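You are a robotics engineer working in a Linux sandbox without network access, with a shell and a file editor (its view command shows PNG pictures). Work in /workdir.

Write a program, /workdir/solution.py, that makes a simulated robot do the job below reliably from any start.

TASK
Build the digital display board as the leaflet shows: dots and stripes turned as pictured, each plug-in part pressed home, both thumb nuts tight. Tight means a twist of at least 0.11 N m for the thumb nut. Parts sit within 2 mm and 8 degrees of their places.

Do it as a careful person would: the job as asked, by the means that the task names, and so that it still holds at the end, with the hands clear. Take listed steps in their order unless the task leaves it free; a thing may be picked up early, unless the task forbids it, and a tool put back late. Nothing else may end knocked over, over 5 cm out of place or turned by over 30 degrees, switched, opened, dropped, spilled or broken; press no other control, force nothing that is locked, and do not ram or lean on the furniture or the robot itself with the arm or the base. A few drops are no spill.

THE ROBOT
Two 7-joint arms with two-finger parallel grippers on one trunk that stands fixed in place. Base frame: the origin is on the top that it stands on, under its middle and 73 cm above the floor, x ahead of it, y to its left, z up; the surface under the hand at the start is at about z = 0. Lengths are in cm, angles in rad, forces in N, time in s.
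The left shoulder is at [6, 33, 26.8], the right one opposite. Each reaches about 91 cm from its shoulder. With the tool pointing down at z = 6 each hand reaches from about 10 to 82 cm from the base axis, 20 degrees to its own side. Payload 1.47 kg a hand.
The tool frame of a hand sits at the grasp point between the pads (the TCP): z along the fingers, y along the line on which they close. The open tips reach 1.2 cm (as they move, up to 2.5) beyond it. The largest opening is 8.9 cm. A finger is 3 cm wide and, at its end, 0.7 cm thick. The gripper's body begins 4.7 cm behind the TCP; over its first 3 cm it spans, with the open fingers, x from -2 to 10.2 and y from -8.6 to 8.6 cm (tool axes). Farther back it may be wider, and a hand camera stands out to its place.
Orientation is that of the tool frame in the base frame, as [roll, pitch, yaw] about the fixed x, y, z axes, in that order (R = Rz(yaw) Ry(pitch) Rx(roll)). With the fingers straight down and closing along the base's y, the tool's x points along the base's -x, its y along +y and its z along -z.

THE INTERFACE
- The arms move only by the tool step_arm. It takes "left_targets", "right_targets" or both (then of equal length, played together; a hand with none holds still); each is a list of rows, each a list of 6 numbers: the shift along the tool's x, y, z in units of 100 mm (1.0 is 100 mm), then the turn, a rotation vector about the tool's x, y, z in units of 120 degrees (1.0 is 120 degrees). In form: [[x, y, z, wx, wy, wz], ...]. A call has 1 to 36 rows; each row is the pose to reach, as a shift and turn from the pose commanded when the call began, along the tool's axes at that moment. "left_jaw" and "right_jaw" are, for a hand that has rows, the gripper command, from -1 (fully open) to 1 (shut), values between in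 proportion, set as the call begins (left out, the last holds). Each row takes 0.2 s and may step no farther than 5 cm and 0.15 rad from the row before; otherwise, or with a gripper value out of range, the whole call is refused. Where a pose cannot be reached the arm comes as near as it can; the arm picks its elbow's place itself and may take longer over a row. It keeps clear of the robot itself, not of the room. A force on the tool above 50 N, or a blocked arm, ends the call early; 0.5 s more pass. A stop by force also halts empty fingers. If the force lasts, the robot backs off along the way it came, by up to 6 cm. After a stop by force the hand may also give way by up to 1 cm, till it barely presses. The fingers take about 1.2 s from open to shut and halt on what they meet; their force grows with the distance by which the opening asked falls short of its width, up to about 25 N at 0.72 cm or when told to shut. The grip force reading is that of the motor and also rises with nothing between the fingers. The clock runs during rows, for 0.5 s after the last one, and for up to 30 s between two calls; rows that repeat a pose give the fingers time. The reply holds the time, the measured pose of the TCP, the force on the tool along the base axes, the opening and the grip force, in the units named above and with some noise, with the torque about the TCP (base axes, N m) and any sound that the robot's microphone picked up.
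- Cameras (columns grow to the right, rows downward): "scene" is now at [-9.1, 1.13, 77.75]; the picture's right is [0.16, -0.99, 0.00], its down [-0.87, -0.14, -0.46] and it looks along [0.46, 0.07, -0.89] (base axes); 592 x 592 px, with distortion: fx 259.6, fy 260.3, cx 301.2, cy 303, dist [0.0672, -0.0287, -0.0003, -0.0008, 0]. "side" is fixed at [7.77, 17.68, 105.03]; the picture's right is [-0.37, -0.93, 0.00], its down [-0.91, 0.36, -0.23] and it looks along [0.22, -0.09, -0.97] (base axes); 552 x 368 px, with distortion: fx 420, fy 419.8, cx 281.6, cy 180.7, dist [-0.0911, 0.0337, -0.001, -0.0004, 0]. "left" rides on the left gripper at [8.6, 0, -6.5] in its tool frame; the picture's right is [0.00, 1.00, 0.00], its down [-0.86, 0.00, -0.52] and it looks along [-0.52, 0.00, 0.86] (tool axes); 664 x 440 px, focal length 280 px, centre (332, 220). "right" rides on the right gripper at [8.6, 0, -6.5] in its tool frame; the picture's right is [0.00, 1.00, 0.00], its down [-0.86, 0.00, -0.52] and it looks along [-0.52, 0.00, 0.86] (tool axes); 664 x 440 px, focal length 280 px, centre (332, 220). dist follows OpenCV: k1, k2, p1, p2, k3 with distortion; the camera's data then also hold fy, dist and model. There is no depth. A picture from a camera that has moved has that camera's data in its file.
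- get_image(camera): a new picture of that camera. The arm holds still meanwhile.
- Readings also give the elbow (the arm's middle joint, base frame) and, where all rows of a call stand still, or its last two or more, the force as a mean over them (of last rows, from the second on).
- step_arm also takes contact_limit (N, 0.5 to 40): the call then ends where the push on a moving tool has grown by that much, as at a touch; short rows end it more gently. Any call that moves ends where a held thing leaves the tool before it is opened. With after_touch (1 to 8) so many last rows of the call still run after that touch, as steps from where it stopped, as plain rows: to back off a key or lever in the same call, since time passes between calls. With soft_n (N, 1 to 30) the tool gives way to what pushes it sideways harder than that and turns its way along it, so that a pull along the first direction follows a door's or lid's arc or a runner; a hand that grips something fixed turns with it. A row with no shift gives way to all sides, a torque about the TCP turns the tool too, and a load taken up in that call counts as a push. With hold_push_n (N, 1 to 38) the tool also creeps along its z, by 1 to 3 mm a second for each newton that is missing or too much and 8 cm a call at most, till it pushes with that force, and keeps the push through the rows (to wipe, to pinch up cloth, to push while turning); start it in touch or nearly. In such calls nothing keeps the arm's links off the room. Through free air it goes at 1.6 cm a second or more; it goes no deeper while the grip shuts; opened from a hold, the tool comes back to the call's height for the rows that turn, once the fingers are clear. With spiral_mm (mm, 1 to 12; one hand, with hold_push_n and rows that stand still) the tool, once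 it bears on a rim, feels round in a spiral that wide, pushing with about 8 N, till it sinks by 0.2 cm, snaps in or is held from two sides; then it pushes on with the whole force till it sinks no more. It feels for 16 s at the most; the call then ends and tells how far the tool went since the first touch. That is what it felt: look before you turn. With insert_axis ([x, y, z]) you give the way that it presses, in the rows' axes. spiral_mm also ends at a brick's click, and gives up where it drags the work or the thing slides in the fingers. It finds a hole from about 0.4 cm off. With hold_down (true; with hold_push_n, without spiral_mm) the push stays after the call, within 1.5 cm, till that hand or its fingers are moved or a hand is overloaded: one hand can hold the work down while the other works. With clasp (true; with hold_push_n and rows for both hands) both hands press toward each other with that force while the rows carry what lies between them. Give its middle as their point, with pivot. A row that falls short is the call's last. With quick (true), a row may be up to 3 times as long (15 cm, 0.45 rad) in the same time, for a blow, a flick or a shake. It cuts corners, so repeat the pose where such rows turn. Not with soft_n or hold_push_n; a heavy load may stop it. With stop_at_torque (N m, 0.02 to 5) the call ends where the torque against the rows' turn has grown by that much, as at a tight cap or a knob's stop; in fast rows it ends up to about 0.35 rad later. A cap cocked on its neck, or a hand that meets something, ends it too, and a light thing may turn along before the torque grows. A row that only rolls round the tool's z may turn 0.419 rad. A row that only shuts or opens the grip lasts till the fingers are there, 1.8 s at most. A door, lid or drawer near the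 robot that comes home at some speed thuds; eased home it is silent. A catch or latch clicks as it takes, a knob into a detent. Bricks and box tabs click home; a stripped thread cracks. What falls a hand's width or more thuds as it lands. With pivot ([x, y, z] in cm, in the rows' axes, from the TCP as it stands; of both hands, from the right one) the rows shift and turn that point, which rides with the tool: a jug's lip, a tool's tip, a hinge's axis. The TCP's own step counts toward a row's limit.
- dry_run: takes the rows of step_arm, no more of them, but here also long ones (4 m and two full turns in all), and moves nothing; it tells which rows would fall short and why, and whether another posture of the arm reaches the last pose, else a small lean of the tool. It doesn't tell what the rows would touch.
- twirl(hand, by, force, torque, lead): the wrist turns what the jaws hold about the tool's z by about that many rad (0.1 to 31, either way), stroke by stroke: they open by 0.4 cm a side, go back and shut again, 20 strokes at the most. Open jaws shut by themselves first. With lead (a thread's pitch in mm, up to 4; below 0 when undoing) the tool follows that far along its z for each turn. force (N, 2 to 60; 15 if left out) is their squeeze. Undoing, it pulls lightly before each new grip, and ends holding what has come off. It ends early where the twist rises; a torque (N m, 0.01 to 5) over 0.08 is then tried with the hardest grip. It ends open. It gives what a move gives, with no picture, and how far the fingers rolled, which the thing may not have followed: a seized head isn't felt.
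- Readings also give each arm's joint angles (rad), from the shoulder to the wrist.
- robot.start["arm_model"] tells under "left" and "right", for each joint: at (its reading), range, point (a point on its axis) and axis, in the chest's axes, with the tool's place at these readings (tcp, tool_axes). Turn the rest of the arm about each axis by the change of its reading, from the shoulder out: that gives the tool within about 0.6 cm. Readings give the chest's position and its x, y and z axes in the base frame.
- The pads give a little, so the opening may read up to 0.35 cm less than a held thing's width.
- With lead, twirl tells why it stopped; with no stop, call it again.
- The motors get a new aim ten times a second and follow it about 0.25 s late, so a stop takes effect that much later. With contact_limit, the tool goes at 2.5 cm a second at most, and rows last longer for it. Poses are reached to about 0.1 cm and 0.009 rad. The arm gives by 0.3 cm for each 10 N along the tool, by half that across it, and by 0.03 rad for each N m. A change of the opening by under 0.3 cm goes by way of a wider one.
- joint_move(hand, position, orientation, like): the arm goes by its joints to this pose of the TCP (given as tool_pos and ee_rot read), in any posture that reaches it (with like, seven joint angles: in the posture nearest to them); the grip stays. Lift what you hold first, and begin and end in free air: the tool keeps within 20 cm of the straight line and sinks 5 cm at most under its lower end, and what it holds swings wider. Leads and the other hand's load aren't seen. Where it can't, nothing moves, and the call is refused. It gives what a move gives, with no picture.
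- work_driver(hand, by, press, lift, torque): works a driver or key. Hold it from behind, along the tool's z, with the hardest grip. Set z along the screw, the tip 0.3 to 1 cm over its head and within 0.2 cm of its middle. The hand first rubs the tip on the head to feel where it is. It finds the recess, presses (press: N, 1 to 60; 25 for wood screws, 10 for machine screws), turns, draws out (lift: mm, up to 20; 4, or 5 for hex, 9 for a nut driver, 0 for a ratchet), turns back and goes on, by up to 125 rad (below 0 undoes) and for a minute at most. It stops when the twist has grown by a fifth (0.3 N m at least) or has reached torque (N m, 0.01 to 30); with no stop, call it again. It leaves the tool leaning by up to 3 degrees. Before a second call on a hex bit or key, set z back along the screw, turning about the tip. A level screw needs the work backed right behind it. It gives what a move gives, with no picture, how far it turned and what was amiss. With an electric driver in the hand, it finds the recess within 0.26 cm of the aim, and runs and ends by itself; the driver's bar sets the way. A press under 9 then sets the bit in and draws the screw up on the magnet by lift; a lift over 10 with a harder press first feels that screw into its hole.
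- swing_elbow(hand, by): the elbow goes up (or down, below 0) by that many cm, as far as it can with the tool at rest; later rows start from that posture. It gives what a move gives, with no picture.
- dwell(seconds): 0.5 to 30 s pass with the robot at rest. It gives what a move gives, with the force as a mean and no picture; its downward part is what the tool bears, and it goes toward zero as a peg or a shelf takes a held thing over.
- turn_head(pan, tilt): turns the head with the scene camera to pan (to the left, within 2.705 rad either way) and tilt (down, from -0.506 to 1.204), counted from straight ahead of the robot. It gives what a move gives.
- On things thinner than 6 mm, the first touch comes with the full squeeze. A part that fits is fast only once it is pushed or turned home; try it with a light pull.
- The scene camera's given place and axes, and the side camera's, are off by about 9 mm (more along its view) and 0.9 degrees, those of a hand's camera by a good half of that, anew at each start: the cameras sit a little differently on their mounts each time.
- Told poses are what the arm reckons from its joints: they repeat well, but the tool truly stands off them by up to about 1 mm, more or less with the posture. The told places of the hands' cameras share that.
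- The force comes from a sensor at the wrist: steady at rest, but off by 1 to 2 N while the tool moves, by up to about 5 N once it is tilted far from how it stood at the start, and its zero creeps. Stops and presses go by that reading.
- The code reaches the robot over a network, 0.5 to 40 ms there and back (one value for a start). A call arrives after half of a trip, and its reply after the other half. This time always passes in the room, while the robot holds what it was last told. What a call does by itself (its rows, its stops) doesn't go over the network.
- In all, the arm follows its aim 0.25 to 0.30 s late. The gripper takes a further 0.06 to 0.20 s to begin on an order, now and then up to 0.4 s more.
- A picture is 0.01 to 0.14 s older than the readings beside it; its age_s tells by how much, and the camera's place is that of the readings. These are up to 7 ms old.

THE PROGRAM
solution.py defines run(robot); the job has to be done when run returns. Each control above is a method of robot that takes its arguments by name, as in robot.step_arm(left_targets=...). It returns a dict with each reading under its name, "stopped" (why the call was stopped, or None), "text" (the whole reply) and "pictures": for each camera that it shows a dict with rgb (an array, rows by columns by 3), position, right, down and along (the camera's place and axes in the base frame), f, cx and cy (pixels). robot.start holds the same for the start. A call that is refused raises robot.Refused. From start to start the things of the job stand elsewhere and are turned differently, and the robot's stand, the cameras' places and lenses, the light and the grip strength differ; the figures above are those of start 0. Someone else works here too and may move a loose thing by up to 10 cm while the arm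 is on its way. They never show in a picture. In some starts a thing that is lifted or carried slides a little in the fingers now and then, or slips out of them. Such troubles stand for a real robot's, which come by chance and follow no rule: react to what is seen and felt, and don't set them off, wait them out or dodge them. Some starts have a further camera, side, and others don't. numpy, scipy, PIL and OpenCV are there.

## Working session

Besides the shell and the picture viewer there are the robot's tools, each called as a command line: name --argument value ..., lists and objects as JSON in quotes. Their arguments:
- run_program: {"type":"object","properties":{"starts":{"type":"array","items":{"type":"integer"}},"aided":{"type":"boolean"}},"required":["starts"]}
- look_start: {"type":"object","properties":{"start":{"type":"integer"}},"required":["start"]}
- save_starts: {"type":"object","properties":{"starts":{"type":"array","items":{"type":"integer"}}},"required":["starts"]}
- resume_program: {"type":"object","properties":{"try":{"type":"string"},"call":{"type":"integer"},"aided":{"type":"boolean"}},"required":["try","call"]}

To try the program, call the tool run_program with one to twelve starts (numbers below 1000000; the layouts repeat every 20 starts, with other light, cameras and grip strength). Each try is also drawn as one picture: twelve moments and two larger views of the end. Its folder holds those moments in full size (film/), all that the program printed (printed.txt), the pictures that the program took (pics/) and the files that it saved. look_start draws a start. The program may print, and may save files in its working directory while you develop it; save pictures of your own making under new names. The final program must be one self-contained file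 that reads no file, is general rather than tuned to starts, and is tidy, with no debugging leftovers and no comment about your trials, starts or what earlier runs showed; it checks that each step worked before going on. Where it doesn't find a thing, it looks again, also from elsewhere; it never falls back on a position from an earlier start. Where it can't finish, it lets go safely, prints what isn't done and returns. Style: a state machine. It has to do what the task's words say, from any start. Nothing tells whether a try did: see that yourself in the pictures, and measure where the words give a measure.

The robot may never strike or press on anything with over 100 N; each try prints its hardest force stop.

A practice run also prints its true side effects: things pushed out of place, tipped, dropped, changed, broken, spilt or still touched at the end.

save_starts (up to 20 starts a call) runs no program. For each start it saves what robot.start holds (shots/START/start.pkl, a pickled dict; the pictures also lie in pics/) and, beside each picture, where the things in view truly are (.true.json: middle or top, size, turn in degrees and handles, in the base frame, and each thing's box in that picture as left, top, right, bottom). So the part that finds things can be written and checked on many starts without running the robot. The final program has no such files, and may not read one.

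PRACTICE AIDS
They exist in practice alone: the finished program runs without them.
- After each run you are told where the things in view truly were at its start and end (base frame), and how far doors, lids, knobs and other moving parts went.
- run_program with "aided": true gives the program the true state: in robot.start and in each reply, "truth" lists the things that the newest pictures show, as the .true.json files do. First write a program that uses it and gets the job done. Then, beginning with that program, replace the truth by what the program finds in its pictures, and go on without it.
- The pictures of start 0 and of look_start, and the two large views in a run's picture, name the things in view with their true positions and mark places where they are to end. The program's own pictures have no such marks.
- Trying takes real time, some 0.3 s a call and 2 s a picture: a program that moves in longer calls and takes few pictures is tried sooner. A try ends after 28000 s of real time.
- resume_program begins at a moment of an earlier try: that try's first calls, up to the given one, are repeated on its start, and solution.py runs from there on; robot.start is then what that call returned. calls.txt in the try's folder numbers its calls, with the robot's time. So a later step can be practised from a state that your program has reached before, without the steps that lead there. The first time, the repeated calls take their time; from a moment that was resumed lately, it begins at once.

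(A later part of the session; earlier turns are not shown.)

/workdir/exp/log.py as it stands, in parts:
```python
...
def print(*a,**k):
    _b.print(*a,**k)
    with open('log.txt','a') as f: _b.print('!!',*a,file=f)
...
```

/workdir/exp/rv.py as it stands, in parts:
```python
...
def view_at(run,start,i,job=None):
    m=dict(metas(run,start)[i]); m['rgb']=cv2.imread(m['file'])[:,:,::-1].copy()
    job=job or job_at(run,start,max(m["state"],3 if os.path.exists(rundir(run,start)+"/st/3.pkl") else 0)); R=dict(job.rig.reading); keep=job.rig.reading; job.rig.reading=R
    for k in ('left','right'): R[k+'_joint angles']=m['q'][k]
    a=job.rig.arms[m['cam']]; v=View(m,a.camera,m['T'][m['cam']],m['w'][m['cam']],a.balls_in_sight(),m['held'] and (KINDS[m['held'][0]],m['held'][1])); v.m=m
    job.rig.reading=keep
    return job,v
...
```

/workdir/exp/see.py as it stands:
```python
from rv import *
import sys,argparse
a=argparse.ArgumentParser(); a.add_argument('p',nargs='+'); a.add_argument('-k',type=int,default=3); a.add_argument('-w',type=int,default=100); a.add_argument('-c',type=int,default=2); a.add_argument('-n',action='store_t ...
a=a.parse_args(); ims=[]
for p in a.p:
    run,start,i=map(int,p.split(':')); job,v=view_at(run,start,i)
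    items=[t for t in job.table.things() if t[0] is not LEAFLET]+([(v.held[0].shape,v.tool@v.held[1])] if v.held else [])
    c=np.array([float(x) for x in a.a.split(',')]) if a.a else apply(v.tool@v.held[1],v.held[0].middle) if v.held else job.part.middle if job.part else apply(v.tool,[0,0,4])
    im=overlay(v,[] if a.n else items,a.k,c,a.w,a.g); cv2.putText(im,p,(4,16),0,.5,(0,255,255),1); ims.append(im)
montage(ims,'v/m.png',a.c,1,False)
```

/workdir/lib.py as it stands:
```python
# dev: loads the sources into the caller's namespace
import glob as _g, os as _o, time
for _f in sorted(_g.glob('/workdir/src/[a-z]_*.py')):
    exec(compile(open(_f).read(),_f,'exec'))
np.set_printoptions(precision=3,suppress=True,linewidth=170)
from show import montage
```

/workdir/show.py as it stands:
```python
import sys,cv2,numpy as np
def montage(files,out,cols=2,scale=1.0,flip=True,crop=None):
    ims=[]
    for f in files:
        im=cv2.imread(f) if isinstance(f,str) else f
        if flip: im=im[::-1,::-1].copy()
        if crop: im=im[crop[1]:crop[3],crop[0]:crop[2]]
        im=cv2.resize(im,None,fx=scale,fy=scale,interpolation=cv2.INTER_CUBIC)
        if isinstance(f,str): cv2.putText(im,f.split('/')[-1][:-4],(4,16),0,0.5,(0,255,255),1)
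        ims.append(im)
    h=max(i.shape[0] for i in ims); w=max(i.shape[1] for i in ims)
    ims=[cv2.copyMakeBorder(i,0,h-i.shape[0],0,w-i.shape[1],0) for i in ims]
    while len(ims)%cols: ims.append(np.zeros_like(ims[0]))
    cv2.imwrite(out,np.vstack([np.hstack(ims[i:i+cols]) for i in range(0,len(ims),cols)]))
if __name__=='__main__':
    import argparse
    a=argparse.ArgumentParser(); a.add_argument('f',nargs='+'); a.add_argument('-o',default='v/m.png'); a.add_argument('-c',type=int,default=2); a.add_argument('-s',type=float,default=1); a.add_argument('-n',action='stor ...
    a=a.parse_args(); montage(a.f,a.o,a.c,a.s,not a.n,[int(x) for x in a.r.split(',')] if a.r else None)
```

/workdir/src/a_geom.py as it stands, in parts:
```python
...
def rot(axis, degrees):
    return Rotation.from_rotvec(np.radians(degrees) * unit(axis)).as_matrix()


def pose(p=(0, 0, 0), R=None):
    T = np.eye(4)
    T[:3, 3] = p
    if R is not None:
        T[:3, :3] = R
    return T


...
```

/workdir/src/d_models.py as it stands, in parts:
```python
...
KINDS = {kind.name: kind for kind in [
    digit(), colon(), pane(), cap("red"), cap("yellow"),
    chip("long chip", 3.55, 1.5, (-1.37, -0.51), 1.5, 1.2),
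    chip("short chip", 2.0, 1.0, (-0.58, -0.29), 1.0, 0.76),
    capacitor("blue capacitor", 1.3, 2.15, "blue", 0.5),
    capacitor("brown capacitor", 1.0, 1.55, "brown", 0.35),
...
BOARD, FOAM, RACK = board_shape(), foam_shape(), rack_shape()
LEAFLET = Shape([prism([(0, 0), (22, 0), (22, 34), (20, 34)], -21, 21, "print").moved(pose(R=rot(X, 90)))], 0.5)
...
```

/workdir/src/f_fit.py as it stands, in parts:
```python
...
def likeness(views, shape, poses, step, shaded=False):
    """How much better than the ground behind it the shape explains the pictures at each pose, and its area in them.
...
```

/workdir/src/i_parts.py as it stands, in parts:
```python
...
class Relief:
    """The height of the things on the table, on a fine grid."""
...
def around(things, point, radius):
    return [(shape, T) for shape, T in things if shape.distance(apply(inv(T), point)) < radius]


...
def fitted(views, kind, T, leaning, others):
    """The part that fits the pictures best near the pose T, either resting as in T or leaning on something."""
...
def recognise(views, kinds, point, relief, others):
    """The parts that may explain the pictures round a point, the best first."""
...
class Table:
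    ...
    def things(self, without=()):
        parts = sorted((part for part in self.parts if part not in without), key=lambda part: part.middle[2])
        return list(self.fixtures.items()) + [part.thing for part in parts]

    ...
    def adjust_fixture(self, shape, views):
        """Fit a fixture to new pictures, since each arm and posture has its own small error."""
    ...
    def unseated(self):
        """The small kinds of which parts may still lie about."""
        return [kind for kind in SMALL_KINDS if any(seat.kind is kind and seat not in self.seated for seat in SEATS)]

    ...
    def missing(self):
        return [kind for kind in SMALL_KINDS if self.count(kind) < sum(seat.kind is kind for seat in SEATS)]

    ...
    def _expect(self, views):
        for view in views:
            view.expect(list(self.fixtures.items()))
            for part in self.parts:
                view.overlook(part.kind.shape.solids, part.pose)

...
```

run_program --starts '[120,41,47,48,51,52,57,59]' --aided true

```text
start 120: the program ran to its end; ended at 1931 s after 946 calls; force stops 0; side effects: none; picture: runs/026_start120/film.png
truly, at the start (base frame, cm): coin cell middle [29.8, -28.6, 2.0], turned -90.0 degrees; white spacer middle [18.3, 11.7, 0.9], turned -7.0 degrees; red window pane middle [38.8, -23.2, 2.1], turned -90.0 degrees; digit module middle [40.1, 38.7, 0.7], turned 132.0 degrees; digit module middle [30.6, 32.3, 1.8], turned 131.0 degrees; digit module middle [31.3, 44.1, 0.7], turned 129.0 degrees; digit module middle [22.3, 16.5, 0.7], turned 103.0 degrees; colon module middle [46.2, 40.4, 0.7], turned 153.0 degrees; long chip middle [19.3, 21.4, 0.5], turned -153.0 degrees; short chip middle [44.6, 12.5, 0.5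], turned 86.0 degrees; blue capacitor middle [25.1, 36.6, 0.7], turned -178.0 degrees; brown capacitor middle [23.9, 9.3, 0.5], turned 118.0 degrees; orange relay middle [31.7, 37.8, 1.0], turned 57.0 degrees; buzzer module middle [45.2, 5.3, 0.8], turned -37.0 degrees; white fuse middle [29.7, -23.7, 2.0], turned -90.0 degrees; red button cap middle [45.7, -14.6, 0.5], turned 132.0 degrees
truly, at the end (base frame, cm): coin cell middle [28.7, -1.3, 2.6], turned -90.0 degrees; white spacer middle [36.3, -5.7, 2.4], turned -147.0 degrees; red window pane middle [36.3, 2.3, 3.4], turned -90.0 degrees; digit module middle [36.3, -2.9, 2.4], turned -90.0 degrees; digit module middle [36.3, 0.0, 2.4], turned -90.0 degrees; digit module middle [36.3, 4.4, 2.4], turned -90.0 degrees; digit module middle [36.3, 7.4, 2.4], turned -89.0 degrees; colon module middle [36.3, 2.2, 2.4], turned 91.0 degrees; long chip middle [31.8, 7.5, 2.1], turned -90.0 degrees; short chip middle [31.8, 2.7, 2.2], turned -90.0 degrees; blue capacitor middle [31.8, -1.2, 3.0], turned -90.0 degrees; brown capacitor middle [31.8, -4.5, 2.7], turned -90.0 degrees; orange relay middle [28.7, 9.0, 2.7], turned -90.0 degrees; buzzer module middle [28.7, 5.6, 2.5], turned 90.0 degrees; white fuse middle [28.7, 2.1, 2.4], turned 90.0 degrees; red button cap middle [28.7, -3.9, 2.5], turned 72.0 degrees
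brown capacitor: the part slipped out of the fingers
brown capacitor: no brown capacitor is in sight
brown capacitor: the pins don't show where they should be
brown capacitor: the pins don't show where they should be
buzzer: the pins point the wrong way for this grip
The board is built.
t 1930.9 pics 201 cpu 148 MB 401

start 41: the program ran to its end; ended at 2131 s after 1105 calls; force stops 0; side effects: none; picture: runs/026_start41/film.png
truly, at the start (base frame, cm): coin cell middle [24.8, -33.6, 2.0], turned -90.0 degrees; white spacer middle [26.0, -38.8, 0.9], turned -79.0 degrees; white spacer middle [29.4, -42.0, 0.9], turned 77.0 degrees; red window pane middle [33.8, -28.2, 2.1], turned -90.0 degrees; digit module middle [34.1, 33.9, 0.7], turned 66.0 degrees; digit module middle [40.3, 33.0, 0.7], turned -16.0 degrees; digit module middle [40.5, -4.2, 0.7], turned -143.0 degrees; digit module middle [20.7, 24.7, 0.8], turned 116.0 degrees; colon module middle [23.4, 10.5, 0.7], turned -121.0 degrees; long chip middle [35.5, 11.7, 0.8], turned -37.0 degrees; short chip middle [17.5, -8.7, 0.5], turned 46.0 degrees; blue capacitor middle [17.3, 10.0, 0.6], turned 128.0 degrees; brown capacitor middle [14.4, 20.2, 0.5], turned -10.0 degrees; orange relay middle [43.6, 21.7, 1.0], turned 55.0 degrees; buzzer module middle [18.5, 16.6, 0.8], turned 12.0 degrees; white fuse middle [24.7, -28.7, 2.0], turned -90.0 degrees
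truly, at the end (base frame, cm): coin cell middle [23.6, -6.2, 2.6], turned -90.0 degrees; white spacer middle [31.3, -10.7, 2.4], turned 152.0 degrees; white spacer middle [31.3, 5.2, 2.4], turned -116.0 degrees; red window pane middle [31.3, -2.8, 3.4], turned -90.0 degrees; digit module middle [31.3, -5.0, 2.4], turned -90.0 degrees; digit module middle [31.3, -0.6, 2.4], turned -90.0 degrees; digit module middle [31.3, 2.3, 2.4], turned -90.0 degrees; digit module middle [31.3, -7.9, 2.4], turned -89.0 degrees; colon module middle [31.3, -2.8, 2.4], turned 90.0 degrees; long chip middle [26.8, 2.4, 2.2], turned -90.0 degrees; short chip middle [26.8, -2.4, 2.2], turned -90.0 degrees; blue capacitor middle [26.8, -6.2, 3.1], turned -90.0 degrees; brown capacitor middle [26.8, -9.6, 2.7], turned -91.0 degrees; orange relay middle [23.7, 4.0, 2.7], turned 90.0 degrees; buzzer module middle [23.7, 0.7, 2.4], turned 90.0 degrees; white fuse middle [23.7, -2.9, 2.4], turned 90.0 degrees
digit 4: the part lies beside its seat
digit 4: the part is fast in the board
digit 4: the part is fast in the board
digit 4: the part is fast in the board
colon: the left arm did not get through: stopped in row 10 (left hand): the force on the tool changed by as much as was asked; the commanded pose now lies on the row's line, as far along as the tool got
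colon: the part slipped out of the fingers
brown capacitor: the left arm finds no free way to [14.3 19.7  7.6]
brown capacitor: the left arm finds no free way to [14.4 20.2  7.6]
brown capacitor: there is no way to take hold of the part
brown capacitor: there is no way to take hold of the part
blue capacitor: the part slipped out of the fingers
blue capacitor: the pins point the wrong way for this grip
buzzer: the pins point the wrong way for this grip
relay: the part slipped out of the fingers
fuse: the left arm did not get through: it fell short
cell: the left arm did not get through: it fell short
cell: the left arm did not get through: it fell short
right spacer: the right arm finds no free way to [ 30.8 -11.5   8. ]
The board is built.
t 2131.3 pics 211 cpu 180 MB 395

start 47: the program ran to its end; ended at 739 s after 457 calls; force stops 0; side effects: none; picture: runs/026_start47/film.png
truly, at the start (base frame, cm): coin cell middle [23.7, -41.9, 2.0], turned -89.0 degrees; white spacer middle [35.2, -13.9, 0.9], turned 10.0 degrees; white spacer middle [6.9, -8.7, 0.9], turned -138.0 degrees; red window pane middle [32.6, -36.4, 2.1], turned -89.0 degrees; digit module middle [33.8, 13.5, 0.7], turned 98.0 degrees; digit module middle [17.0, 5.5, 0.7], turned -70.0 degrees; digit module middle [34.4, 21.5, 0.7], turned -37.0 degrees; digit module middle [16.0, 11.2, 0.7], turned -173.0 degrees; colon module middle [28.9, 7.1, 0.7], turned 94.0 degrees; long chip middle [7.5, 15.1, 0.5], turned 107.0 degrees; short chip middle [13.6, 26.1, 0.5], turned -12.0 degrees; blue capacitor middle [32.9, 6.7, 0.7], turned -76.0 degrees; brown capacitor middle [34.9, -20.4, 0.5], turned 106.0 degrees; orange relay middle [19.6, 25.4, 2.0], turned -158.0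 degrees; buzzer module middle [21.3, -19.7, 0.8], turned 22.0 degrees; white fuse middle [23.6, -37.0, 2.0], turned -89.0 degrees
truly, at the end (base frame, cm): coin cell middle [23.7, -41.9, 2.0], turned -89.0 degrees; white spacer middle [35.2, -13.9, 0.9], turned 10.0 degrees; white spacer middle [6.9, -8.7, 0.9], turned -138.0 degrees; red window pane middle [32.6, -36.4, 2.1], turned -89.0 degrees; digit module middle [26.3, -9.9, 2.4], turned -90.0 degrees; digit module middle [26.3, -5.5, 2.4], turned -90.0 degrees; digit module middle [26.3, -12.8, 2.4], turned -90.0 degrees; digit module middle [26.3, -2.6, 2.4], turned -90.0 degrees; colon module middle [26.3, -7.8, 2.5], turned -90.0 degrees; long chip middle [19.5, -1.3, 2.9], turned -18.0 degrees; short chip middle [13.6, 26.1, 0.5], turned -12.0 degrees; blue capacitor middle [32.9, 6.7, 0.7], turned -76.0 degrees; brown capacitor middle [34.9, -20.4, 0.5], turned 106.0 degrees; orange relay middle [19.6, 25.4, 2.0], turned -158.0 degrees; buzzer module middle [21.3, -19.7, 0.8], turned 22.0 degrees; white fuse middle [23.6, -37.0, 2.0], turned -89.0 degrees
long chip: the part slipped out of the fingers
Not done: long chip, short chip, brown capacitor, blue capacitor, buzzer, relay, fuse, cell, red cap, yellow cap, left spacer, right spacer, pane, left nut, right nut
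t 738.8 pics 168 cpu 249 MB 402

start 48: the program ran to its end; ended at 1622 s after 767 calls; force stops 0; side effects: none; picture: runs/026_start48/film.png
truly, at the start (base frame, cm): coin cell middle [29.0, -32.7, 2.0], turned -91.0 degrees; white spacer middle [23.0, -12.7, 0.9], turned 95.0 degrees; white spacer middle [19.5, -27.0, 0.9], turned 170.0 degrees; red window pane middle [38.1, -27.5, 2.1], turned -91.0 degrees; digit module middle [29.8, 35.7, 0.7], turned 21.0 degrees; digit module middle [45.8, 34.4, 0.7], turned -178.0 degrees; digit module middle [33.5, 11.7, 0.9], turned 112.0 degrees; digit module middle [43.4, 13.0, 0.7], turned -16.0 degrees; colon module middle [22.3, 0.2, 0.7], turned -79.0 degrees; long chip middle [24.8, 13.6, 0.5], turned -87.0 degrees; short chip middle [44.4, 18.6, 0.5], turned 90.0 degrees; blue capacitor middle [38.7, 34.5, 0.7], turned -121.0 degrees; brown capacitor middle [23.6, 9.8, 0.5], turned 10.0 degrees; orange relay middle [22.1, 30.0, 1.0], turned -9.0 degrees; buzzer module middle [42.0, -6.6, 0.8], turned 110.0 degrees; white fuse middle [29.0, -27.8, 2.0], turned -91.0 degrees
truly, at the end (base frame, cm): coin cell middle [28.6, -6.3, 2.5], turned -90.0 degrees; white spacer middle [36.2, 5.1, 2.4], turned -89.0 degrees; white spacer middle [36.2, -10.7, 2.4], turned -137.0 degrees; red window pane middle [36.2, -2.8, 3.4], turned 90.0 degrees; digit module middle [36.3, -0.6, 2.4], turned -90.0 degrees; digit module middle [36.3, 2.3, 2.4], turned -90.0 degrees; digit module middle [36.3, -5.0, 2.4], turned -90.0 degrees; digit module middle [36.3, -7.9, 2.4], turned -90.0 degrees; colon module middle [36.3, -2.8, 2.4], turned -90.0 degrees; long chip middle [31.8, 2.4, 2.2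], turned -90.0 degrees; short chip middle [31.8, -2.4, 2.2], turned -90.0 degrees; blue capacitor middle [31.8, -6.2, 3.1], turned -90.0 degrees; brown capacitor middle [31.8, -9.6, 2.8], turned -88.0 degrees; orange relay middle [28.7, 4.0, 2.7], turned 90.0 degrees; buzzer module middle [28.7, 0.6, 2.5], turned -91.0 degrees; white fuse middle [28.7, -2.9, 2.4], turned -90.0 degrees
buzzer: the pins point the wrong way for this grip
right nut: the right arm finds no free way to [ 36.9 -10.6   8. ]
The board is built.
t 1622.1 pics 162 cpu 107 MB 396

start 51: the program ran to its end; ended at 1571 s after 750 calls; force stops 0; side effects: none; picture: runs/026_start51/film.png
truly, at the start (base frame, cm): coin cell middle [29.8, -28.6, 2.0], turned -90.0 degrees; white spacer middle [38.6, -36.2, 0.9], turned -125.0 degrees; white spacer middle [48.1, -19.4, 0.9], turned -173.0 degrees; red window pane middle [38.8, -23.2, 2.1], turned -90.0 degrees; digit module middle [21.6, 31.5, 0.7], turned -99.0 degrees; digit module middle [25.1, 37.7, 0.7], turned 6.0 degrees; digit module middle [23.1, 0.3, 0.7], turned 47.0 degrees; digit module middle [43.2, 16.2, 0.7], turned -13.0 degrees; colon module middle [24.0, 10.1, 0.7], turned -125.0 degrees; long chip middle [14.7, 20.8, 0.5], turned 81.0 degrees; short chip middle [43.4, 24.6, 0.5], turned 99.0 degrees; blue capacitor middle [37.3, 33.9, 2.5], turned 83.0 degrees; brown capacitor middle [30.5, 27.7, 1.9], turned 165.0 degrees; orange relay middle [43.4, 31.7, 1.0], turned 110.0 degrees; buzzer module middle [42.8, 41.4, 0.8], turned 109.0 degrees; white fuse middle [29.7, -23.7, 2.0], turned -90.0 degrees
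truly, at the end (base frame, cm): coin cell middle [28.7, -1.2, 2.6], turned -90.0 degrees; white spacer middle [36.3, -5.6, 2.4], turned -143.0 degrees; white spacer middle [36.3, 10.2, 2.4], turned 109.0 degrees; red window pane middle [36.3, 2.3, 3.4], turned -90.0 degrees; digit module middle [36.3, -2.8, 2.4], turned -90.0 degrees; digit module middle [36.3, 0.1, 2.4], turned -90.0 degrees; digit module middle [36.3, 7.4, 2.4], turned -90.0 degrees; digit module middle [36.3, 4.5, 2.5], turned -90.0 degrees; colon module middle [36.3, 2.3, 2.4], turned -90.0 degrees; long chip middle [31.8, 7.5, 2.2], turned -90.0 degrees; short chip middle [31.8, 2.7, 2.1], turned -90.0 degrees; blue capacitor middle [31.8, -1.1, 3.0], turned -89.0 degrees; brown capacitor middle [31.8, -4.5, 2.7], turned -90.0 degrees; orange relay middle [28.7, 9.1, 2.7], turned -90.0 degrees; buzzer module middle [28.7, 5.6, 2.4], turned -90.0 degrees; white fuse middle [28.7, 2.2, 2.4], turned -90.0 degrees
buzzer: the pins point the wrong way for this grip
The board is built.
t 1571.0 pics 167 cpu 94 MB 396

start 52: the program ran to its end; ended at 756 s after 456 calls; force stops 0; side effects: none; picture: runs/026_start52/film.png
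truly, at the start (base frame, cm): coin cell middle [17.8, -36.1, 2.0], turned -94.0 degrees; white spacer middle [32.5, -41.9, 0.9], turned 9.0 degrees; white spacer middle [14.4, -16.2, 0.9], turned -32.0 degrees; red window pane middle [27.1, -31.3, 2.1], turned -94.0 degrees; digit module middle [15.1, 13.5, 0.7], turned 79.0 degrees; digit module middle [34.2, 13.3, 0.7], turned -18.0 degrees; digit module middle [22.0, 26.2, 1.8], turned -148.0 degrees; digit module middle [17.6, 32.0, 1.2], turned -118.0 degrees; colon module middle [22.4, 14.0, 1.5], turned -178.0 degrees; long chip middle [22.4, 41.4, 0.5], turned 177.0 degrees; short chip middle [32.8, 5.3, 0.5], turned 67.0 degrees; blue capacitor middle [26.8, 28.9, 1.6], turned -26.0 degrees; brown capacitor middle [25.9, 34.0, 0.5], turned 70.0 degrees; orange relay middle [11.3, 20.8, 1.0], turned 69.0 degrees; buzzer module middle [13.2, -10.6, 0.8], turned -51.0 degrees; white fuse middle [18.0, -31.2, 2.0], turned -94.0 degrees
truly, at the end (base frame, cm): coin cell middle [17.8, -36.1, 2.0], turned -94.0 degrees; white spacer middle [32.5, -41.9, 0.9], turned 9.0 degrees; white spacer middle [14.4, -16.2, 0.9], turned -32.0 degrees; red window pane middle [27.1, -31.3, 2.1], turned -94.0 degrees; digit module middle [26.3, -0.5, 2.4], turned -90.0 degrees; digit module middle [26.3, 2.3, 2.4], turned -90.0 degrees; digit module middle [26.3, -4.9, 2.5], turned -90.0 degrees; digit module middle [26.3, -7.9, 2.4], turned -90.0 degrees; colon module middle [26.3, -2.8, 2.4], turned -90.0 degrees; long chip middle [36.5, 43.9, 0.5], turned -156.0 degrees; short chip middle [32.8, 5.3, 0.5], turned 67.0 degrees; blue capacitor middle [26.8, 28.9, 1.6], turned -26.0 degrees; brown capacitor middle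 [25.9, 34.0, 0.5], turned 70.0 degrees; orange relay middle [11.3, 20.8, 1.0], turned 69.0 degrees; buzzer module middle [13.2, -10.6, 0.8], turned -51.0 degrees; white fuse middle [18.0, -31.2, 2.0], turned -94.0 degrees
colon: the part slipped out of the fingers
colon: the part slipped out of the fingers
colon: the left arm finds no free way to [12.1 14.5  7.3]
long chip: the left arm finds no free way to [21.7  2.4  8. ]
long chip: the left arm finds no free way to [32.5 38.5  8. ]
long chip: the part slipped out of the fingers
long chip: there is no way to take hold of the part
long chip: there is no way to take hold of the part
long chip: there is no way to take hold of the part
long chip: there is no way to take hold of the part
long chip: there is no way to take hold of the part
long chip: there is no way to take hold of the part
long chip: there is no way to take hold of the part
long chip: there is no way to take hold of the part
long chip: there is no way to take hold of the part
long chip: there is no way to take hold of the part
long chip: there is no way to take hold of the part
Not done: long chip, short chip, brown capacitor, blue capacitor, buzzer, relay, fuse, cell, red cap, yellow cap, left spacer, right spacer, pane, left nut, right nut
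t 755.8 pics 100 cpu 165 MB 403

start 57: the program ran to its end; ended at 586 s after 308 calls; force stops 0; side effects: d small can is still touched; picture: runs/026_start57/film.png
truly, at the start (base frame, cm): coin cell middle [21.3, -30.8, 2.0], turned -106.0 degrees; white spacer middle [47.2, -2.9, 0.9], turned -91.0 degrees; white spacer middle [23.9, -17.3, 1.9], turned 96.0 degrees; red window pane middle [31.4, -28.2, 2.1], turned -106.0 degrees; digit module middle [43.6, 39.9, 0.7], turned -13.0 degrees; digit module middle [30.5, 38.9, 0.7], turned 23.0 degrees; digit module middle [32.4, 14.8, 0.9], turned -174.0 degrees; digit module middle [43.5, 25.0, 0.7], turned -91.0 degrees; colon module middle [20.4, 9.4, 0.7], turned 97.0 degrees; long chip middle [42.5, 32.1, 1.1], turned 32.0 degrees; short chip middle [45.8, 6.4, 0.5], turned 27.0 degrees; blue capacitor middle [35.3, 38.6, 0.7], turned -9.0 degrees; brown capacitor middle [34.7, 27.5, 2.2], turned -177.0 degrees; orange relay middle [23.3, 24.7, 1.0], turned -55.0 degrees; buzzer module middle [22.1, 33.3, 0.8], turned 58.0 degrees; white fuse middle [22.6, -26.1, 2.0], turned -106.0 degrees
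truly, at the end (base frame, cm): coin cell middle [21.3, -30.8, 2.0], turned -106.0 degrees; white spacer middle [47.2, -2.9, 0.9], turned -91.0 degrees; white spacer middle [23.9, -17.3, 1.9], turned 96.0 degrees; red window pane middle [31.4, -28.2, 2.1], turned -106.0 degrees; digit module middle [36.3, 7.4, 2.4], turned -90.0 degrees; digit module middle [36.3, 0.1, 2.4], turned -90.0 degrees; digit module middle [36.3, 4.5, 2.4], turned -90.0 degrees; digit module middle [36.3, -2.8, 2.4], turned -90.0 degrees; colon module middle [36.3, 2.2, 2.4], turned -90.0 degrees; long chip middle [31.8, 7.5, 2.2], turned -90.0 degrees; short chip middle [31.8, 2.7, 2.3], turned -90.0 degrees; blue capacitor middle [35.8, 38.1, 0.6], turned 179.0 degrees; brown capacitor middle [27.9, 41.6, 3.1], turned -61.0 degrees; orange relay middle [23.3, 24.7, 1.0], turned -55.0 degrees; buzzer module middle [16.9, 30.7, 0.6], turned 86.0 degrees; white fuse middle [22.6, -26.1, 2.0], turned -106.0 degrees
apacitor: the left arm did not get through: stopped in row 9 (left hand): the force on the tool changed by as much as was asked; the commanded pose now lies on the row's line, as far along as the tool got
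brown capacitor: the left arm did not get through: stopped in row 9 (left hand): the force on the tool changed by as much as was asked; the commanded pose now lies on the row's line, as far along as the tool got
brown capacitor: the left arm did not get through: stopped in row 9 (left hand): the force on the tool changed by as much as was asked; the commanded pose now lies on the row's line, as far along as the tool got
brown capacitor: the left arm did not get through: stopped in row 9 (left hand): the force on the tool changed by as much as was asked; the commanded pose now lies on the row's line, as far along as the tool got
brown capacitor: the left arm did not get through: stopped in row 9 (left hand): the force on the tool changed by as much as was asked; the commanded pose now lies on the row's line, as far along as the tool got
brown capacitor: the left arm did not get through: stopped in row 9 (left hand): the force on the tool changed by as much as was asked; the commanded pose now lies on the row's line, as far along as the tool got
brown capacitor: the left arm did not get through: stopped in row 9 (left hand): the force on the tool changed by as much as was asked; the commanded pose now lies on the row's line, as far along as the tool got
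brown capacitor: the left arm did not get through: stopped in row 8 (left hand): the force on the tool changed by as much as was asked; the commanded pose now lies on the row's line, as far along as the tool got
brown capacitor: the left arm did not get through: stopped in row 8 (left hand): the force on the tool changed by as much as was asked; the commanded pose now lies on the row's line, as far along as the tool got
brown capacitor: the left arm did not get through: stopped in row 8 (left hand): the force on the tool changed by as much as was asked; the commanded pose now lies on the row's line, as far along as the tool got
Not done: brown capacitor, blue capacitor, buzzer, relay, fuse, cell, red cap, yellow cap, left spacer, right spacer, pane, left nut, right nut
brown capacitor: the left arm did not get through: stopped in row 8 (left hand): the force on the tool changed by as much as was asked; the commanded pose now lies on the row's line, as far along as the tool got
t 586.1 pics 75 cpu 119 MB 405

start 59: the program ran to its end; ended at 935 s after 529 calls; force stops 0; side effects: none; picture: runs/026_start59/film.png
truly, at the start (base frame, cm): coin cell middle [19.8, -37.4, 2.0], turned -101.0 degrees; white spacer middle [51.1, -28.4, 0.9], turned -64.0 degrees; white spacer middle [21.5, -11.2, 0.9], turned -156.0 degrees; red window pane middle [29.7, -33.9, 2.1], turned -101.0 degrees; digit module middle [30.7, 31.7, 0.7], turned -40.0 degrees; digit module middle [44.5, -3.7, 0.7], turned 175.0 degrees; digit module middle [37.1, 32.1, 0.7], turned -71.0 degrees; digit module middle [35.7, 6.1, 0.7], turned 6.0 degrees; colon module middle [24.6, -1.5, 0.7], turned -173.0 degrees; long chip middle [16.5, 2.3, 0.5], turned 14.0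 degrees; short chip middle [18.7, 6.5, 0.5], turned 34.0 degrees; blue capacitor middle [39.0, 28.3, 0.6], turned -98.0 degrees; brown capacitor middle [40.7, -11.9, 0.5], turned -1.0 degrees; orange relay middle [42.5, 23.3, 1.0], turned -167.0 degrees; buzzer module middle [26.0, 29.6, 0.8], turned 40.0 degrees; white fuse middle [20.7, -32.6, 2.0], turned -101.0 degrees
truly, at the end (base frame, cm): coin cell middle [19.8, -37.4, 2.0], turned -101.0 degrees; white spacer middle [51.1, -28.4, 0.9], turned -64.0 degrees; white spacer middle [21.5, -11.2, 0.9], turned -156.0 degrees; red window pane middle [29.7, -33.9, 2.1], turned -101.0 degrees; digit module middle [36.3, -12.8, 2.4], turned -90.0 degrees; digit module middle [36.3, -2.7, 2.4], turned -91.0 degrees; digit module middle [36.3, -9.9, 2.4], turned -90.0 degrees; digit module middle [36.3, -5.6, 2.4], turned -90.0 degrees; colon module middle [36.3, -7.7, 2.4], turned -90.0 degrees; long chip middle [31.8, -2.6, 2.3], turned -90.0 degrees; short chip middle [31.8, -7.4, 2.1], turned -90.0 degrees; blue capacitor middle [39.0, 28.3, 0.6], turned -98.0 degrees; brown capacitor middle [40.7, -11.9, 0.5], turned -1.0 degrees; orange relay middle [42.5, 23.3, 1.0], turned -167.0 degrees; buzzer module middle [26.0, 29.6, 0.8], turned 40.0 degrees; white fuse middle [20.7, -32.6, 2.0], turned -101.0 degrees
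digit 2: the part slipped out of the fingers
digit 2: the part slipped out of the fingers
digit 3: the left arm reaches none of the places that it should go to
digit 4: no digit is in sight
brown capacitor: there is no way to take hold of the part
brown capacitor: there is no way to take hold of the part
brown capacitor: there is no way to take hold of the part
brown capacitor: there is no way to take hold of the part
brown capacitor: there is no way to take hold of the part
brown capacitor: there is no way to take hold of the part
brown capacitor: there is no way to take hold of the part
brown capacitor: there is no way to take hold of the part
brown capacitor: there is no way to take hold of the part
brown capacitor: there is no way to take hold of the part
brown capacitor: there is no way to take hold of the part
Not done: brown capacitor, blue capacitor, buzzer, relay, fuse, cell, red cap, yellow cap, left spacer, right spacer, pane, left nut, right nut
t 934.6 pics 131 cpu 217 MB 406
```

```bash
cd /workdir; awk 'NR%6==1' /tmp/mem.log | tr '\n' ';'; ls runs | tail -9
```

```text
22:11 342 3642 0.70;22:17 1910 2073 1.98;22:23 1757 2227 1.70;22:29 1174 2809 0.23;22:35 1172 2812 0.25;22:41 734 3250 0.01;22:47 317 3667 0.05;22:53 300 3684 0.00;22:59 297 3687 0.05;23:05 295 3689 0.00;23:11 295 3689 0.01;23:17 295 3689 0.00;23:23 299 3685 0.03;23:29 299 3685 0.00;23:35 299 3685 0.02;025_start0
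026_start120
026_start41
026_start47
026_start48
026_start51
026_start52
026_start57
026_start59
```

View /workdir/runs/026_start51/film.png

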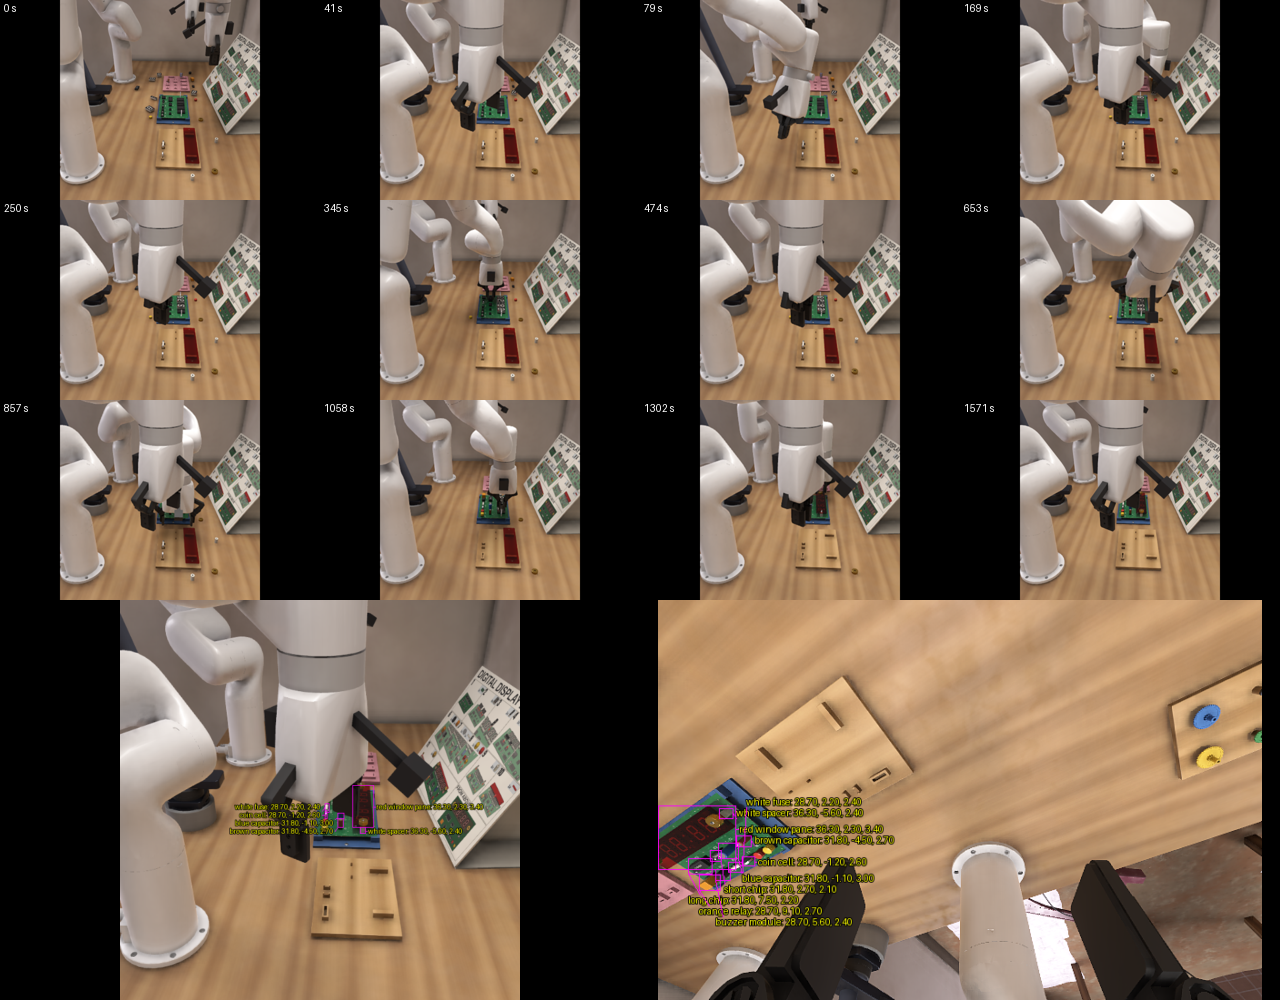

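```bash
cd /workdir; cat lg.sh; grep -n "^\[\|!!\|  \. " runs/026_start47/log.txt | sed -n '/long chip/,$p' | cut -c1-190 | head -70
```

```text
#!/bin/bash
# lg.sh RUN START FROM_STATE TO_STATE : part of a log
f=$(printf 'runs/%03d_start%s/log.txt' $1 $2)
sed -n "/^\[$3\] /,/^\[$4\] /p" $f | cut -c1-${5:-190}
242:[35] call 185 INSPECT long chip 
251:  . review long chip -> long chip [ 7.53 15.04  0.78] up 1.00 yaw 107 m 6.2 s 0.74 l 0 moved [ 0.08 -0.01  0.  ]
252:[36] call 193 PLAN long chip 
253:[37] call 193 PICK long chip right cost 2.6 w 1.5 gap 0.45 -73/0/0 > 90/0/0 seats=True at [ 7.5 15.   0. ]
263:  . track [-0.  0.  0.] m 5.9 s 0.68
267:[38] call 205 SEAT long chip 
269:!! long chip: the part slipped out of the fingers
270:[39] call 206 RECOVER long chip 
273:[40] call 208 CHOOSE long chip 
274:[41] call 208 SEARCH long chip 
279:[42] call 212 CHOOSE long chip 
280:[43] call 212 INSPECT long chip 
288:  . review long chip -> long chip [17.11 10.97  0.36] up -0.61 yaw 89 m -2.3 s 0.01 l 1 moved [-0.41 -0.03 -0.18]
289:[44] call 219 CHOOSE long chip 
290:[45] call 219 SEARCH long chip 
297:[46] call 225 CHOOSE long chip 
298:[47] call 225 SEARCH long chip 
299:[48] call 225 INSPECT long chip 
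304:  . review buzzer -> buzzer [20.28 -1.56  2.99] up 0.00 yaw -24 m 0.9 s 0.41 l 0 moved [0.11 0.44 1.1 ]
305:[49] call 229 CHOOSE long chip 
306:[50] call 229 SEARCH long chip 
312:[51] call 234 CHOOSE long chip 
313:[52] call 234 SEARCH long chip 
314:[53] call 234 INSPECT long chip 
319:  . review short chip -> short chip [20.06 -1.54  2.98] up 1.00 yaw -40 m 1.4 s 0.28 l 0 moved [-0.17  0.11  0.  ]
320:[54] call 238 CHOOSE long chip 
321:[55] call 238 SEARCH long chip 
326:[56] call 242 CHOOSE long chip 
327:[57] call 242 SEARCH long chip 
328:[58] call 242 INSPECT long chip 
333:  . review short chip -> short chip [20.15 -1.45  3.29] up 0.94 yaw -23 m 1.5 s 0.36 l 1 moved [-0.09  0.12 -0.12]
334:[59] call 246 CHOOSE long chip 
335:[60] call 246 SEARCH long chip 
340:[61] call 250 CHOOSE long chip 
341:[62] call 250 SEARCH long chip 
342:[63] call 250 INSPECT long chip 
347:  . review short chip -> buzzer [20.04 -1.45  2.99] up -0.01 yaw 154 m 1.5 s 0.36 l 0 moved [-0.09  0.1   0.02]
348:[64] call 254 CHOOSE long chip 
349:[65] call 254 SEARCH long chip 
354:[66] call 258 CHOOSE long chip 
355:[67] call 258 SEARCH long chip 
356:[68] call 258 INSPECT long chip 
361:  . review short chip -> buzzer [20.06 -1.48  2.7 ] up 0.42 yaw -0 m 1.7 s 0.36 l 1 moved [-0.08  0.14 -0.28]
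362:[69] call 262 CHOOSE long chip 
363:[70] call 262 SEARCH long chip 
368:[71] call 266 CHOOSE long chip 
369:[72] call 266 SEARCH long chip 
370:[73] call 266 INSPECT long chip 
375:  . review short chip -> short chip [20.11 -1.39  3.1 ] up 0.96 yaw -23 m 1.5 s 0.36 l 1 moved [-0.12  0.21  0.13]
376:[74] call 270 CHOOSE long chip 
377:[75] call 270 SEARCH long chip 
382:[76] call 274 CHOOSE long chip 
383:[77] call 274 SEARCH long chip 
384:[78] call 274 INSPECT long chip 
389:  . review short chip -> short chip [20.11 -1.41  3.18] up 0.91 yaw -25 m 1.5 s 0.35 l 1 moved [-0.12  0.23  0.21]
390:[79] call 278 CHOOSE long chip 
391:[80] call 278 SEARCH long chip 
396:[81] call 282 CHOOSE long chip 
397:[82] call 282 SEARCH long chip 
398:[83] call 282 INSPECT long chip 
403:  . review short chip -> buzzer [20.   -1.49  2.99] up -0.00 yaw 163 m 1.5 s 0.37 l 0 moved [-0.23  0.16 -0.33]
404:[84] call 286 CHOOSE long chip 
405:[85] call 286 SEARCH long chip 
410:[86] call 290 CHOOSE long chip 
411:[87] call 290 SEARCH long chip 
412:[88] call 290 INSPECT long chip 
417:  . review short chip -> short chip [20.1  -1.41  3.25] up 0.87 yaw -23 m 1.4 s 0.35 l 1 moved [-0.11  0.21 -0.03]
418:[89] call 294 CHOOSE long chip 
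419:[90] call 294 SEARCH long chip 
424:[91] call 298 CHOOSE long chip 
```

```bash
cd /workdir; ./lg.sh 26 47 37 49 170 | grep -v "^\[" | head -48;  ./py exp/see.py 26:47:38 26:47:39 26:47:44 26:47:45 -w 100 -k 2 -c 4 -n -a 19.5,-1.3,2.9
```

```text
   #194 332 st r1  p=[14.62,19.5,11.04] F=[0.0,-0.2,0.1] w=8.87  
   #195 334 jo r0 dq=0.11 p=[36.32,-3.55,19.46] F=[0.1,0.0,-0.1] w=8.87  
   #196 336 jo r0 dq=0.01 p=[36.0,-28.07,23.8] F=[0.1,0.2,-0.1] w=8.87  
   #197 338 jo r0 dq=0.03 p=[32.25,-2.96,19.41] F=[0.0,0.0,-0.3] w=8.87  
   #198 340 jo r0 dq=0.03 p=[7.52,15.02,10.97] F=[0.3,0.3,-0.1] w=8.87  
   #199 343 st r4 jaw=0.46 p=[7.54,15.03,7.32] F=[0.3,-0.1,-0.2] w=2.36  
   #200 345 st r6 lim=6 p=[7.54,15.05,5.31] F=[0.1,0.1,-0.2] w=2.36  
   #201 346 st r3  p=[7.54,15.05,5.33] F=[0.2,0.1,-0.2] w=2.36  
   #202 pic 47 right e=[ 0.01  0.01 -0.01] [ 3 -2  5]
  . track [-0.  0.  0.] m 5.9 s 0.68
   #203 348 st r9 lim=4 p=[7.52,15.01,3.18] F=[0.1,0.1,-0.1] w=2.36  
   #204 350 st r2 jaw=1.0 p=[7.52,15.01,3.19] F=[0.3,0.1,0.1] w=1.48  
   #205 351 st r6  p=[7.53,15.07,5.7] F=[0.1,0.2,-0.3] w=1.48  
   #206 357 st r26  p=[20.62,-1.2,11.1] F=[0.0,0.1,-0.3] w=0.0 row 24: the held thing left the tool 
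!! long chip: the part slipped out of the fingers
   #207 358 st r2 jaw=0.9 p=[20.58,-1.18,11.09] F=[0.1,0.0,-0.2] w=0.4  
   #208 359 st r4  p=[20.59,-1.14,12.63] F=[0.2,0.1,-0.3] w=0.4  
   #209 362 st r8 jaw=1.0 p=[26.76,-2.73,11.83] F=[0.3,-0.1,-0.4] w=0.0  
   #210 pic 48 right e=[ 0.01  0.1  -0.01] [4 4 4]
   #211 363 st r4  p=[18.93,-7.42,11.79] F=[0.3,0.0,-0.4] w=0.0  
   #212 pic 49 right e=[-0.03 -0.09 -0.05] [-6 -3  0]
   #213 365 jo r0 dq=0.01 p=[30.07,-16.92,16.77] F=[0.2,0.1,-0.4] w=0.0  
   #214 366 jo r0 dq=0.01 p=[33.78,-30.32,21.65] F=[0.2,0.0,-0.3] w=0.0  
   #215 368 jo r0 dq=0.00 p=[30.02,-42.01,26.01] F=[0.1,-0.1,-0.4] w=0.0  
   #216 370 st l9 jaw=-1.0 p=[18.61,15.44,7.42] F=[-0.1,0.2,-0.8] w=8.87  
   #217 pic 50 left e=[-0.02  0.06 -0.06] [-1 -1  0]
   #218 371 st l4  p=[15.57,6.87,7.49] F=[0.2,0.1,-0.7] w=8.87  
   #219 pic 51 left e=[ 0.04 -0.06  0.01] [-1 -1  0]
  . review long chip -> long chip [17.11 10.97  0.36] up -0.61 yaw 89 m -2.3 s 0.01 l 1 moved [-0.41 -0.03 -0.18]
   #220 373 st l2  p=[15.58,6.93,11.01] F=[0.1,0.1,-1.0] w=8.87  
   #221 376 jo l0 dq=0.08 p=[19.2,4.88,11.84] F=[-0.1,0.1,-0.6] w=8.87  
   #222 378 st l3 jaw=1.0 p=[19.18,4.9,11.82] F=[0.1,0.1,-0.6] w=0.0  
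   #223 pic 52 left e=[ 0.01  0.02 -0.02] [-1  1 -1]
   #224 380 st l4  p=[11.4,9.38,11.84] F=[0.2,0.2,-0.8] w=0.0  
   #225 pic 53 left e=[ 0.02  0.   -0.  ] [-1  1 -1]
   #226 384 st l6 jaw=-1.0 p=[16.13,0.48,7.5] F=[0.1,0.0,-1.0] w=8.84  
   #227 pic 54 left e=[0.01 0.   0.  ] [ 4 -2  1]
   #228 385 st l4  p=[21.93,-6.43,7.49] F=[0.2,-0.1,-0.8] w=8.84  
   #229 pic 55 left e=[ 0.02 -0.02 -0.01] [-2 -1 -1]
  . review buzzer -> buzzer [20.28 -1.56  2.99] up 0.00 yaw -24 m 0.9 s 0.41 l 0 moved [0.11 0.44 1.1 ]
```

View /workdir/v/m.png

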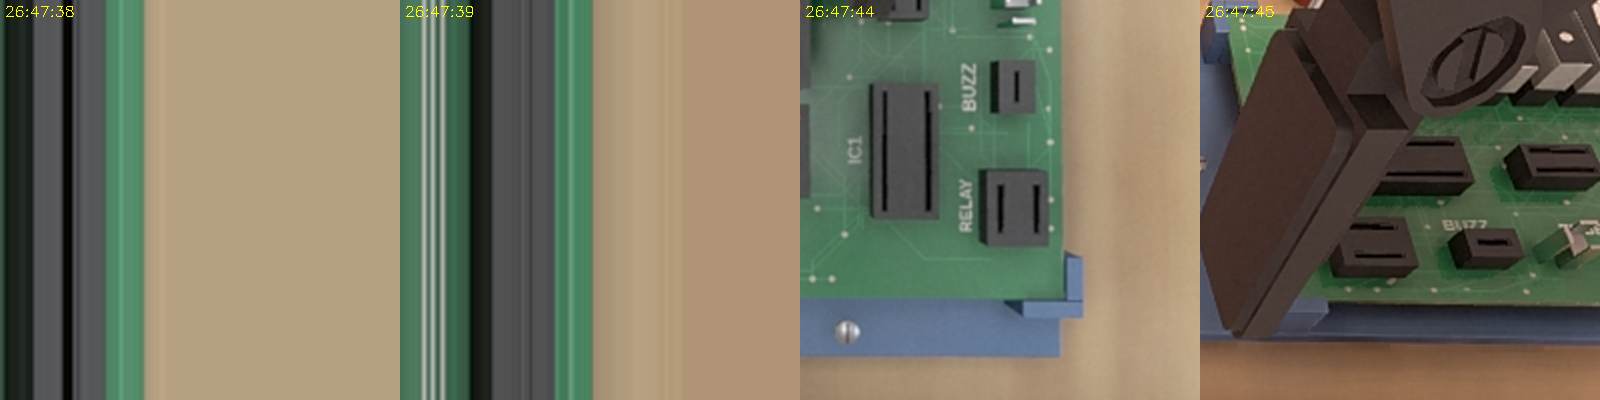

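```bash
cd /workdir; ./py exp/see.py 26:47:48 26:47:49 26:47:54 26:47:55 -w 65 -k 3 -c 4 -n -a 19.5,-1.3,2.9
```

```text
(no output)
```

View /workdir/v/m.png

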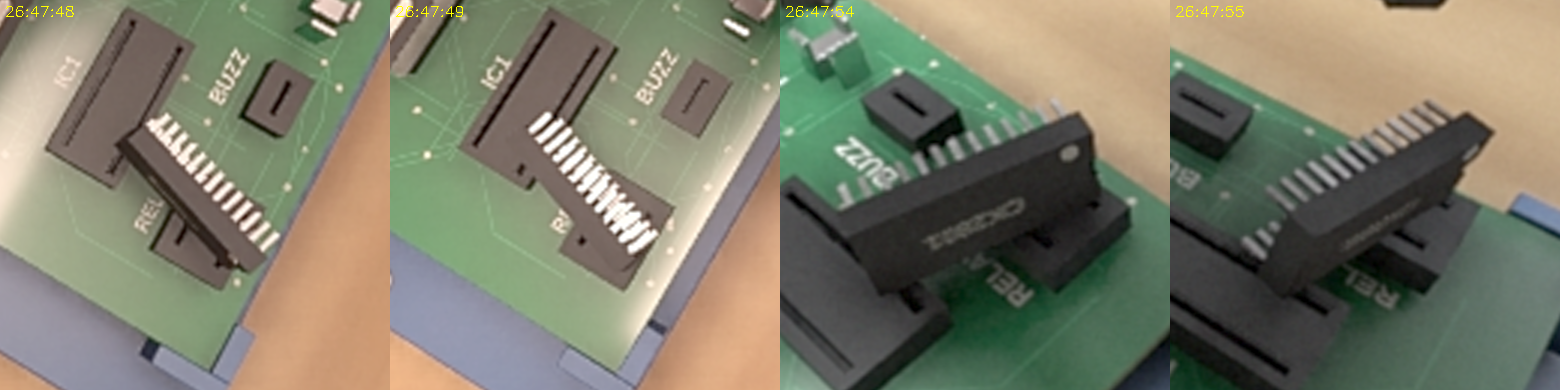

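```bash
cd /workdir; cat > /tmp/a.py <<'E'
from rv import *
import lib
def P(p): return f"{p.kind.name} {p.middle.round(1)} up {p.pose[2,2]:.2f} l{p.leaning:d} merit {p.merit:.0f} m {p.match:.1f} s {p.share:.2f}"
for pics in ((48,49),(54,55)):
    job,v=view_at(26,47,pics[0]); V=[v,view_at(26,47,pics[1],job)[1]]; tb=job.table
    tb.loose=[p for p in tb.loose if np.linalg.norm(p.middle-[19.5,-1.3,2.9])>3]
    print([ (t['centre'],t['yaw'],t['tilt']) for t in v.m['truth'] if 'long' in t['name']],[k.name for k in tb.missing()], tb.adjust_fixture(BOARD,V))
    tb._expect(V); k=KINDS['long chip']; pt=np.array([19.5,-1.3,2.9]); others=around(tb.things(),pt,4)
    for s in (90,-90):
        T=pose(pt,rot(Z,-18)@rot(X,s))@pose(-k.middle); print('true',P(fitted(V,k,T,True,others)), likeness(V,k.body,T,.42)[0])
    ground=Relief([t for t in tb.fixtures.items() if t[0] is not LEAFLET])
    for q in (pt,pt+[.5,-.3,0]):
        print(*['   '+P(p) for p in recognise(V,[k],q,ground,others)[:2]+recognise(V,tb.unseated(),q,ground,others)[:2]],sep='\n')
E
./py /tmp/a.py
```

```text
[([19.5, -1.3, 2.9], -18.0, 90)] [] 0.7392952683466386
true long chip [19.6 -1.1  3. ] up -0.00 l1 merit 1100 m 0.5 s 0.66 [1806.468]
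true long chip [19.5 -1.1  3. ] up 0.00 l1 merit 1072 m 0.5 s 0.60 [1711.103]
   long chip [19.6 -1.1  2.9] up -0.00 l1 merit 1127 m 0.5 s 0.66
   long chip [19.1 -1.3  3. ] up 1.00 l0 merit 495 m 0.2 s 0.34
   short chip [20.1 -1.3  3.2] up 0.13 l1 merit 1461 m 1.2 s 0.67
   short chip [20.  -1.6  3.4] up 0.98 l1 merit 1417 m 1.2 s 0.61
   long chip [19.6 -1.1  3. ] up -0.00 l0 merit 1265 m 0.5 s 0.66
   long chip [19.5 -1.1  3. ] up -0.00 l0 merit 1176 m 0.5 s 0.60
   short chip [20.2 -1.6  3. ] up 1.00 l0 merit 1558 m 1.3 s 0.46
   buzzer [20.2 -1.6  3. ] up 0.00 l0 merit 1496 m 1.4 s 0.55
[([19.5, -1.3, 2.9], -18.0, 90)] ['long chip'] 0.6476403846910723
true long chip [19.6 -1.1  2.9] up 0.04 l1 merit 2040 m 0.4 s 0.59 [3337.854]
true long chip [19.5 -1.1  2.9] up 0.00 l1 merit 2075 m 0.4 s 0.58 [3222.549]
   long chip [19.6 -1.1  3. ] up -0.00 l0 merit 2133 m 0.3 s 0.57
   long chip [19.6 -1.1  3. ] up -0.00 l0 merit 2131 m 0.3 s 0.57
   long chip [19.6 -1.1  3. ] up -0.00 l0 merit 2172 m 0.4 s 0.57
   long chip [19.6 -1.1  3. ] up -0.00 l0 merit 2154 m 0.4 s 0.57
   long chip [19.6 -1.1  3. ] up 0.00 l0 merit 2145 m 0.4 s 0.57
   long chip [19.6 -1.1  3. ] up -0.00 l0 merit 2130 m 0.3 s 0.57
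   long chip [19.6 -1.1  3. ] up -0.00 l0 merit 2166 m 0.4 s 0.57
   long chip [19.6 -1.1  3. ] up 0.00 l0 merit 2145 m 0.4 s 0.57
```

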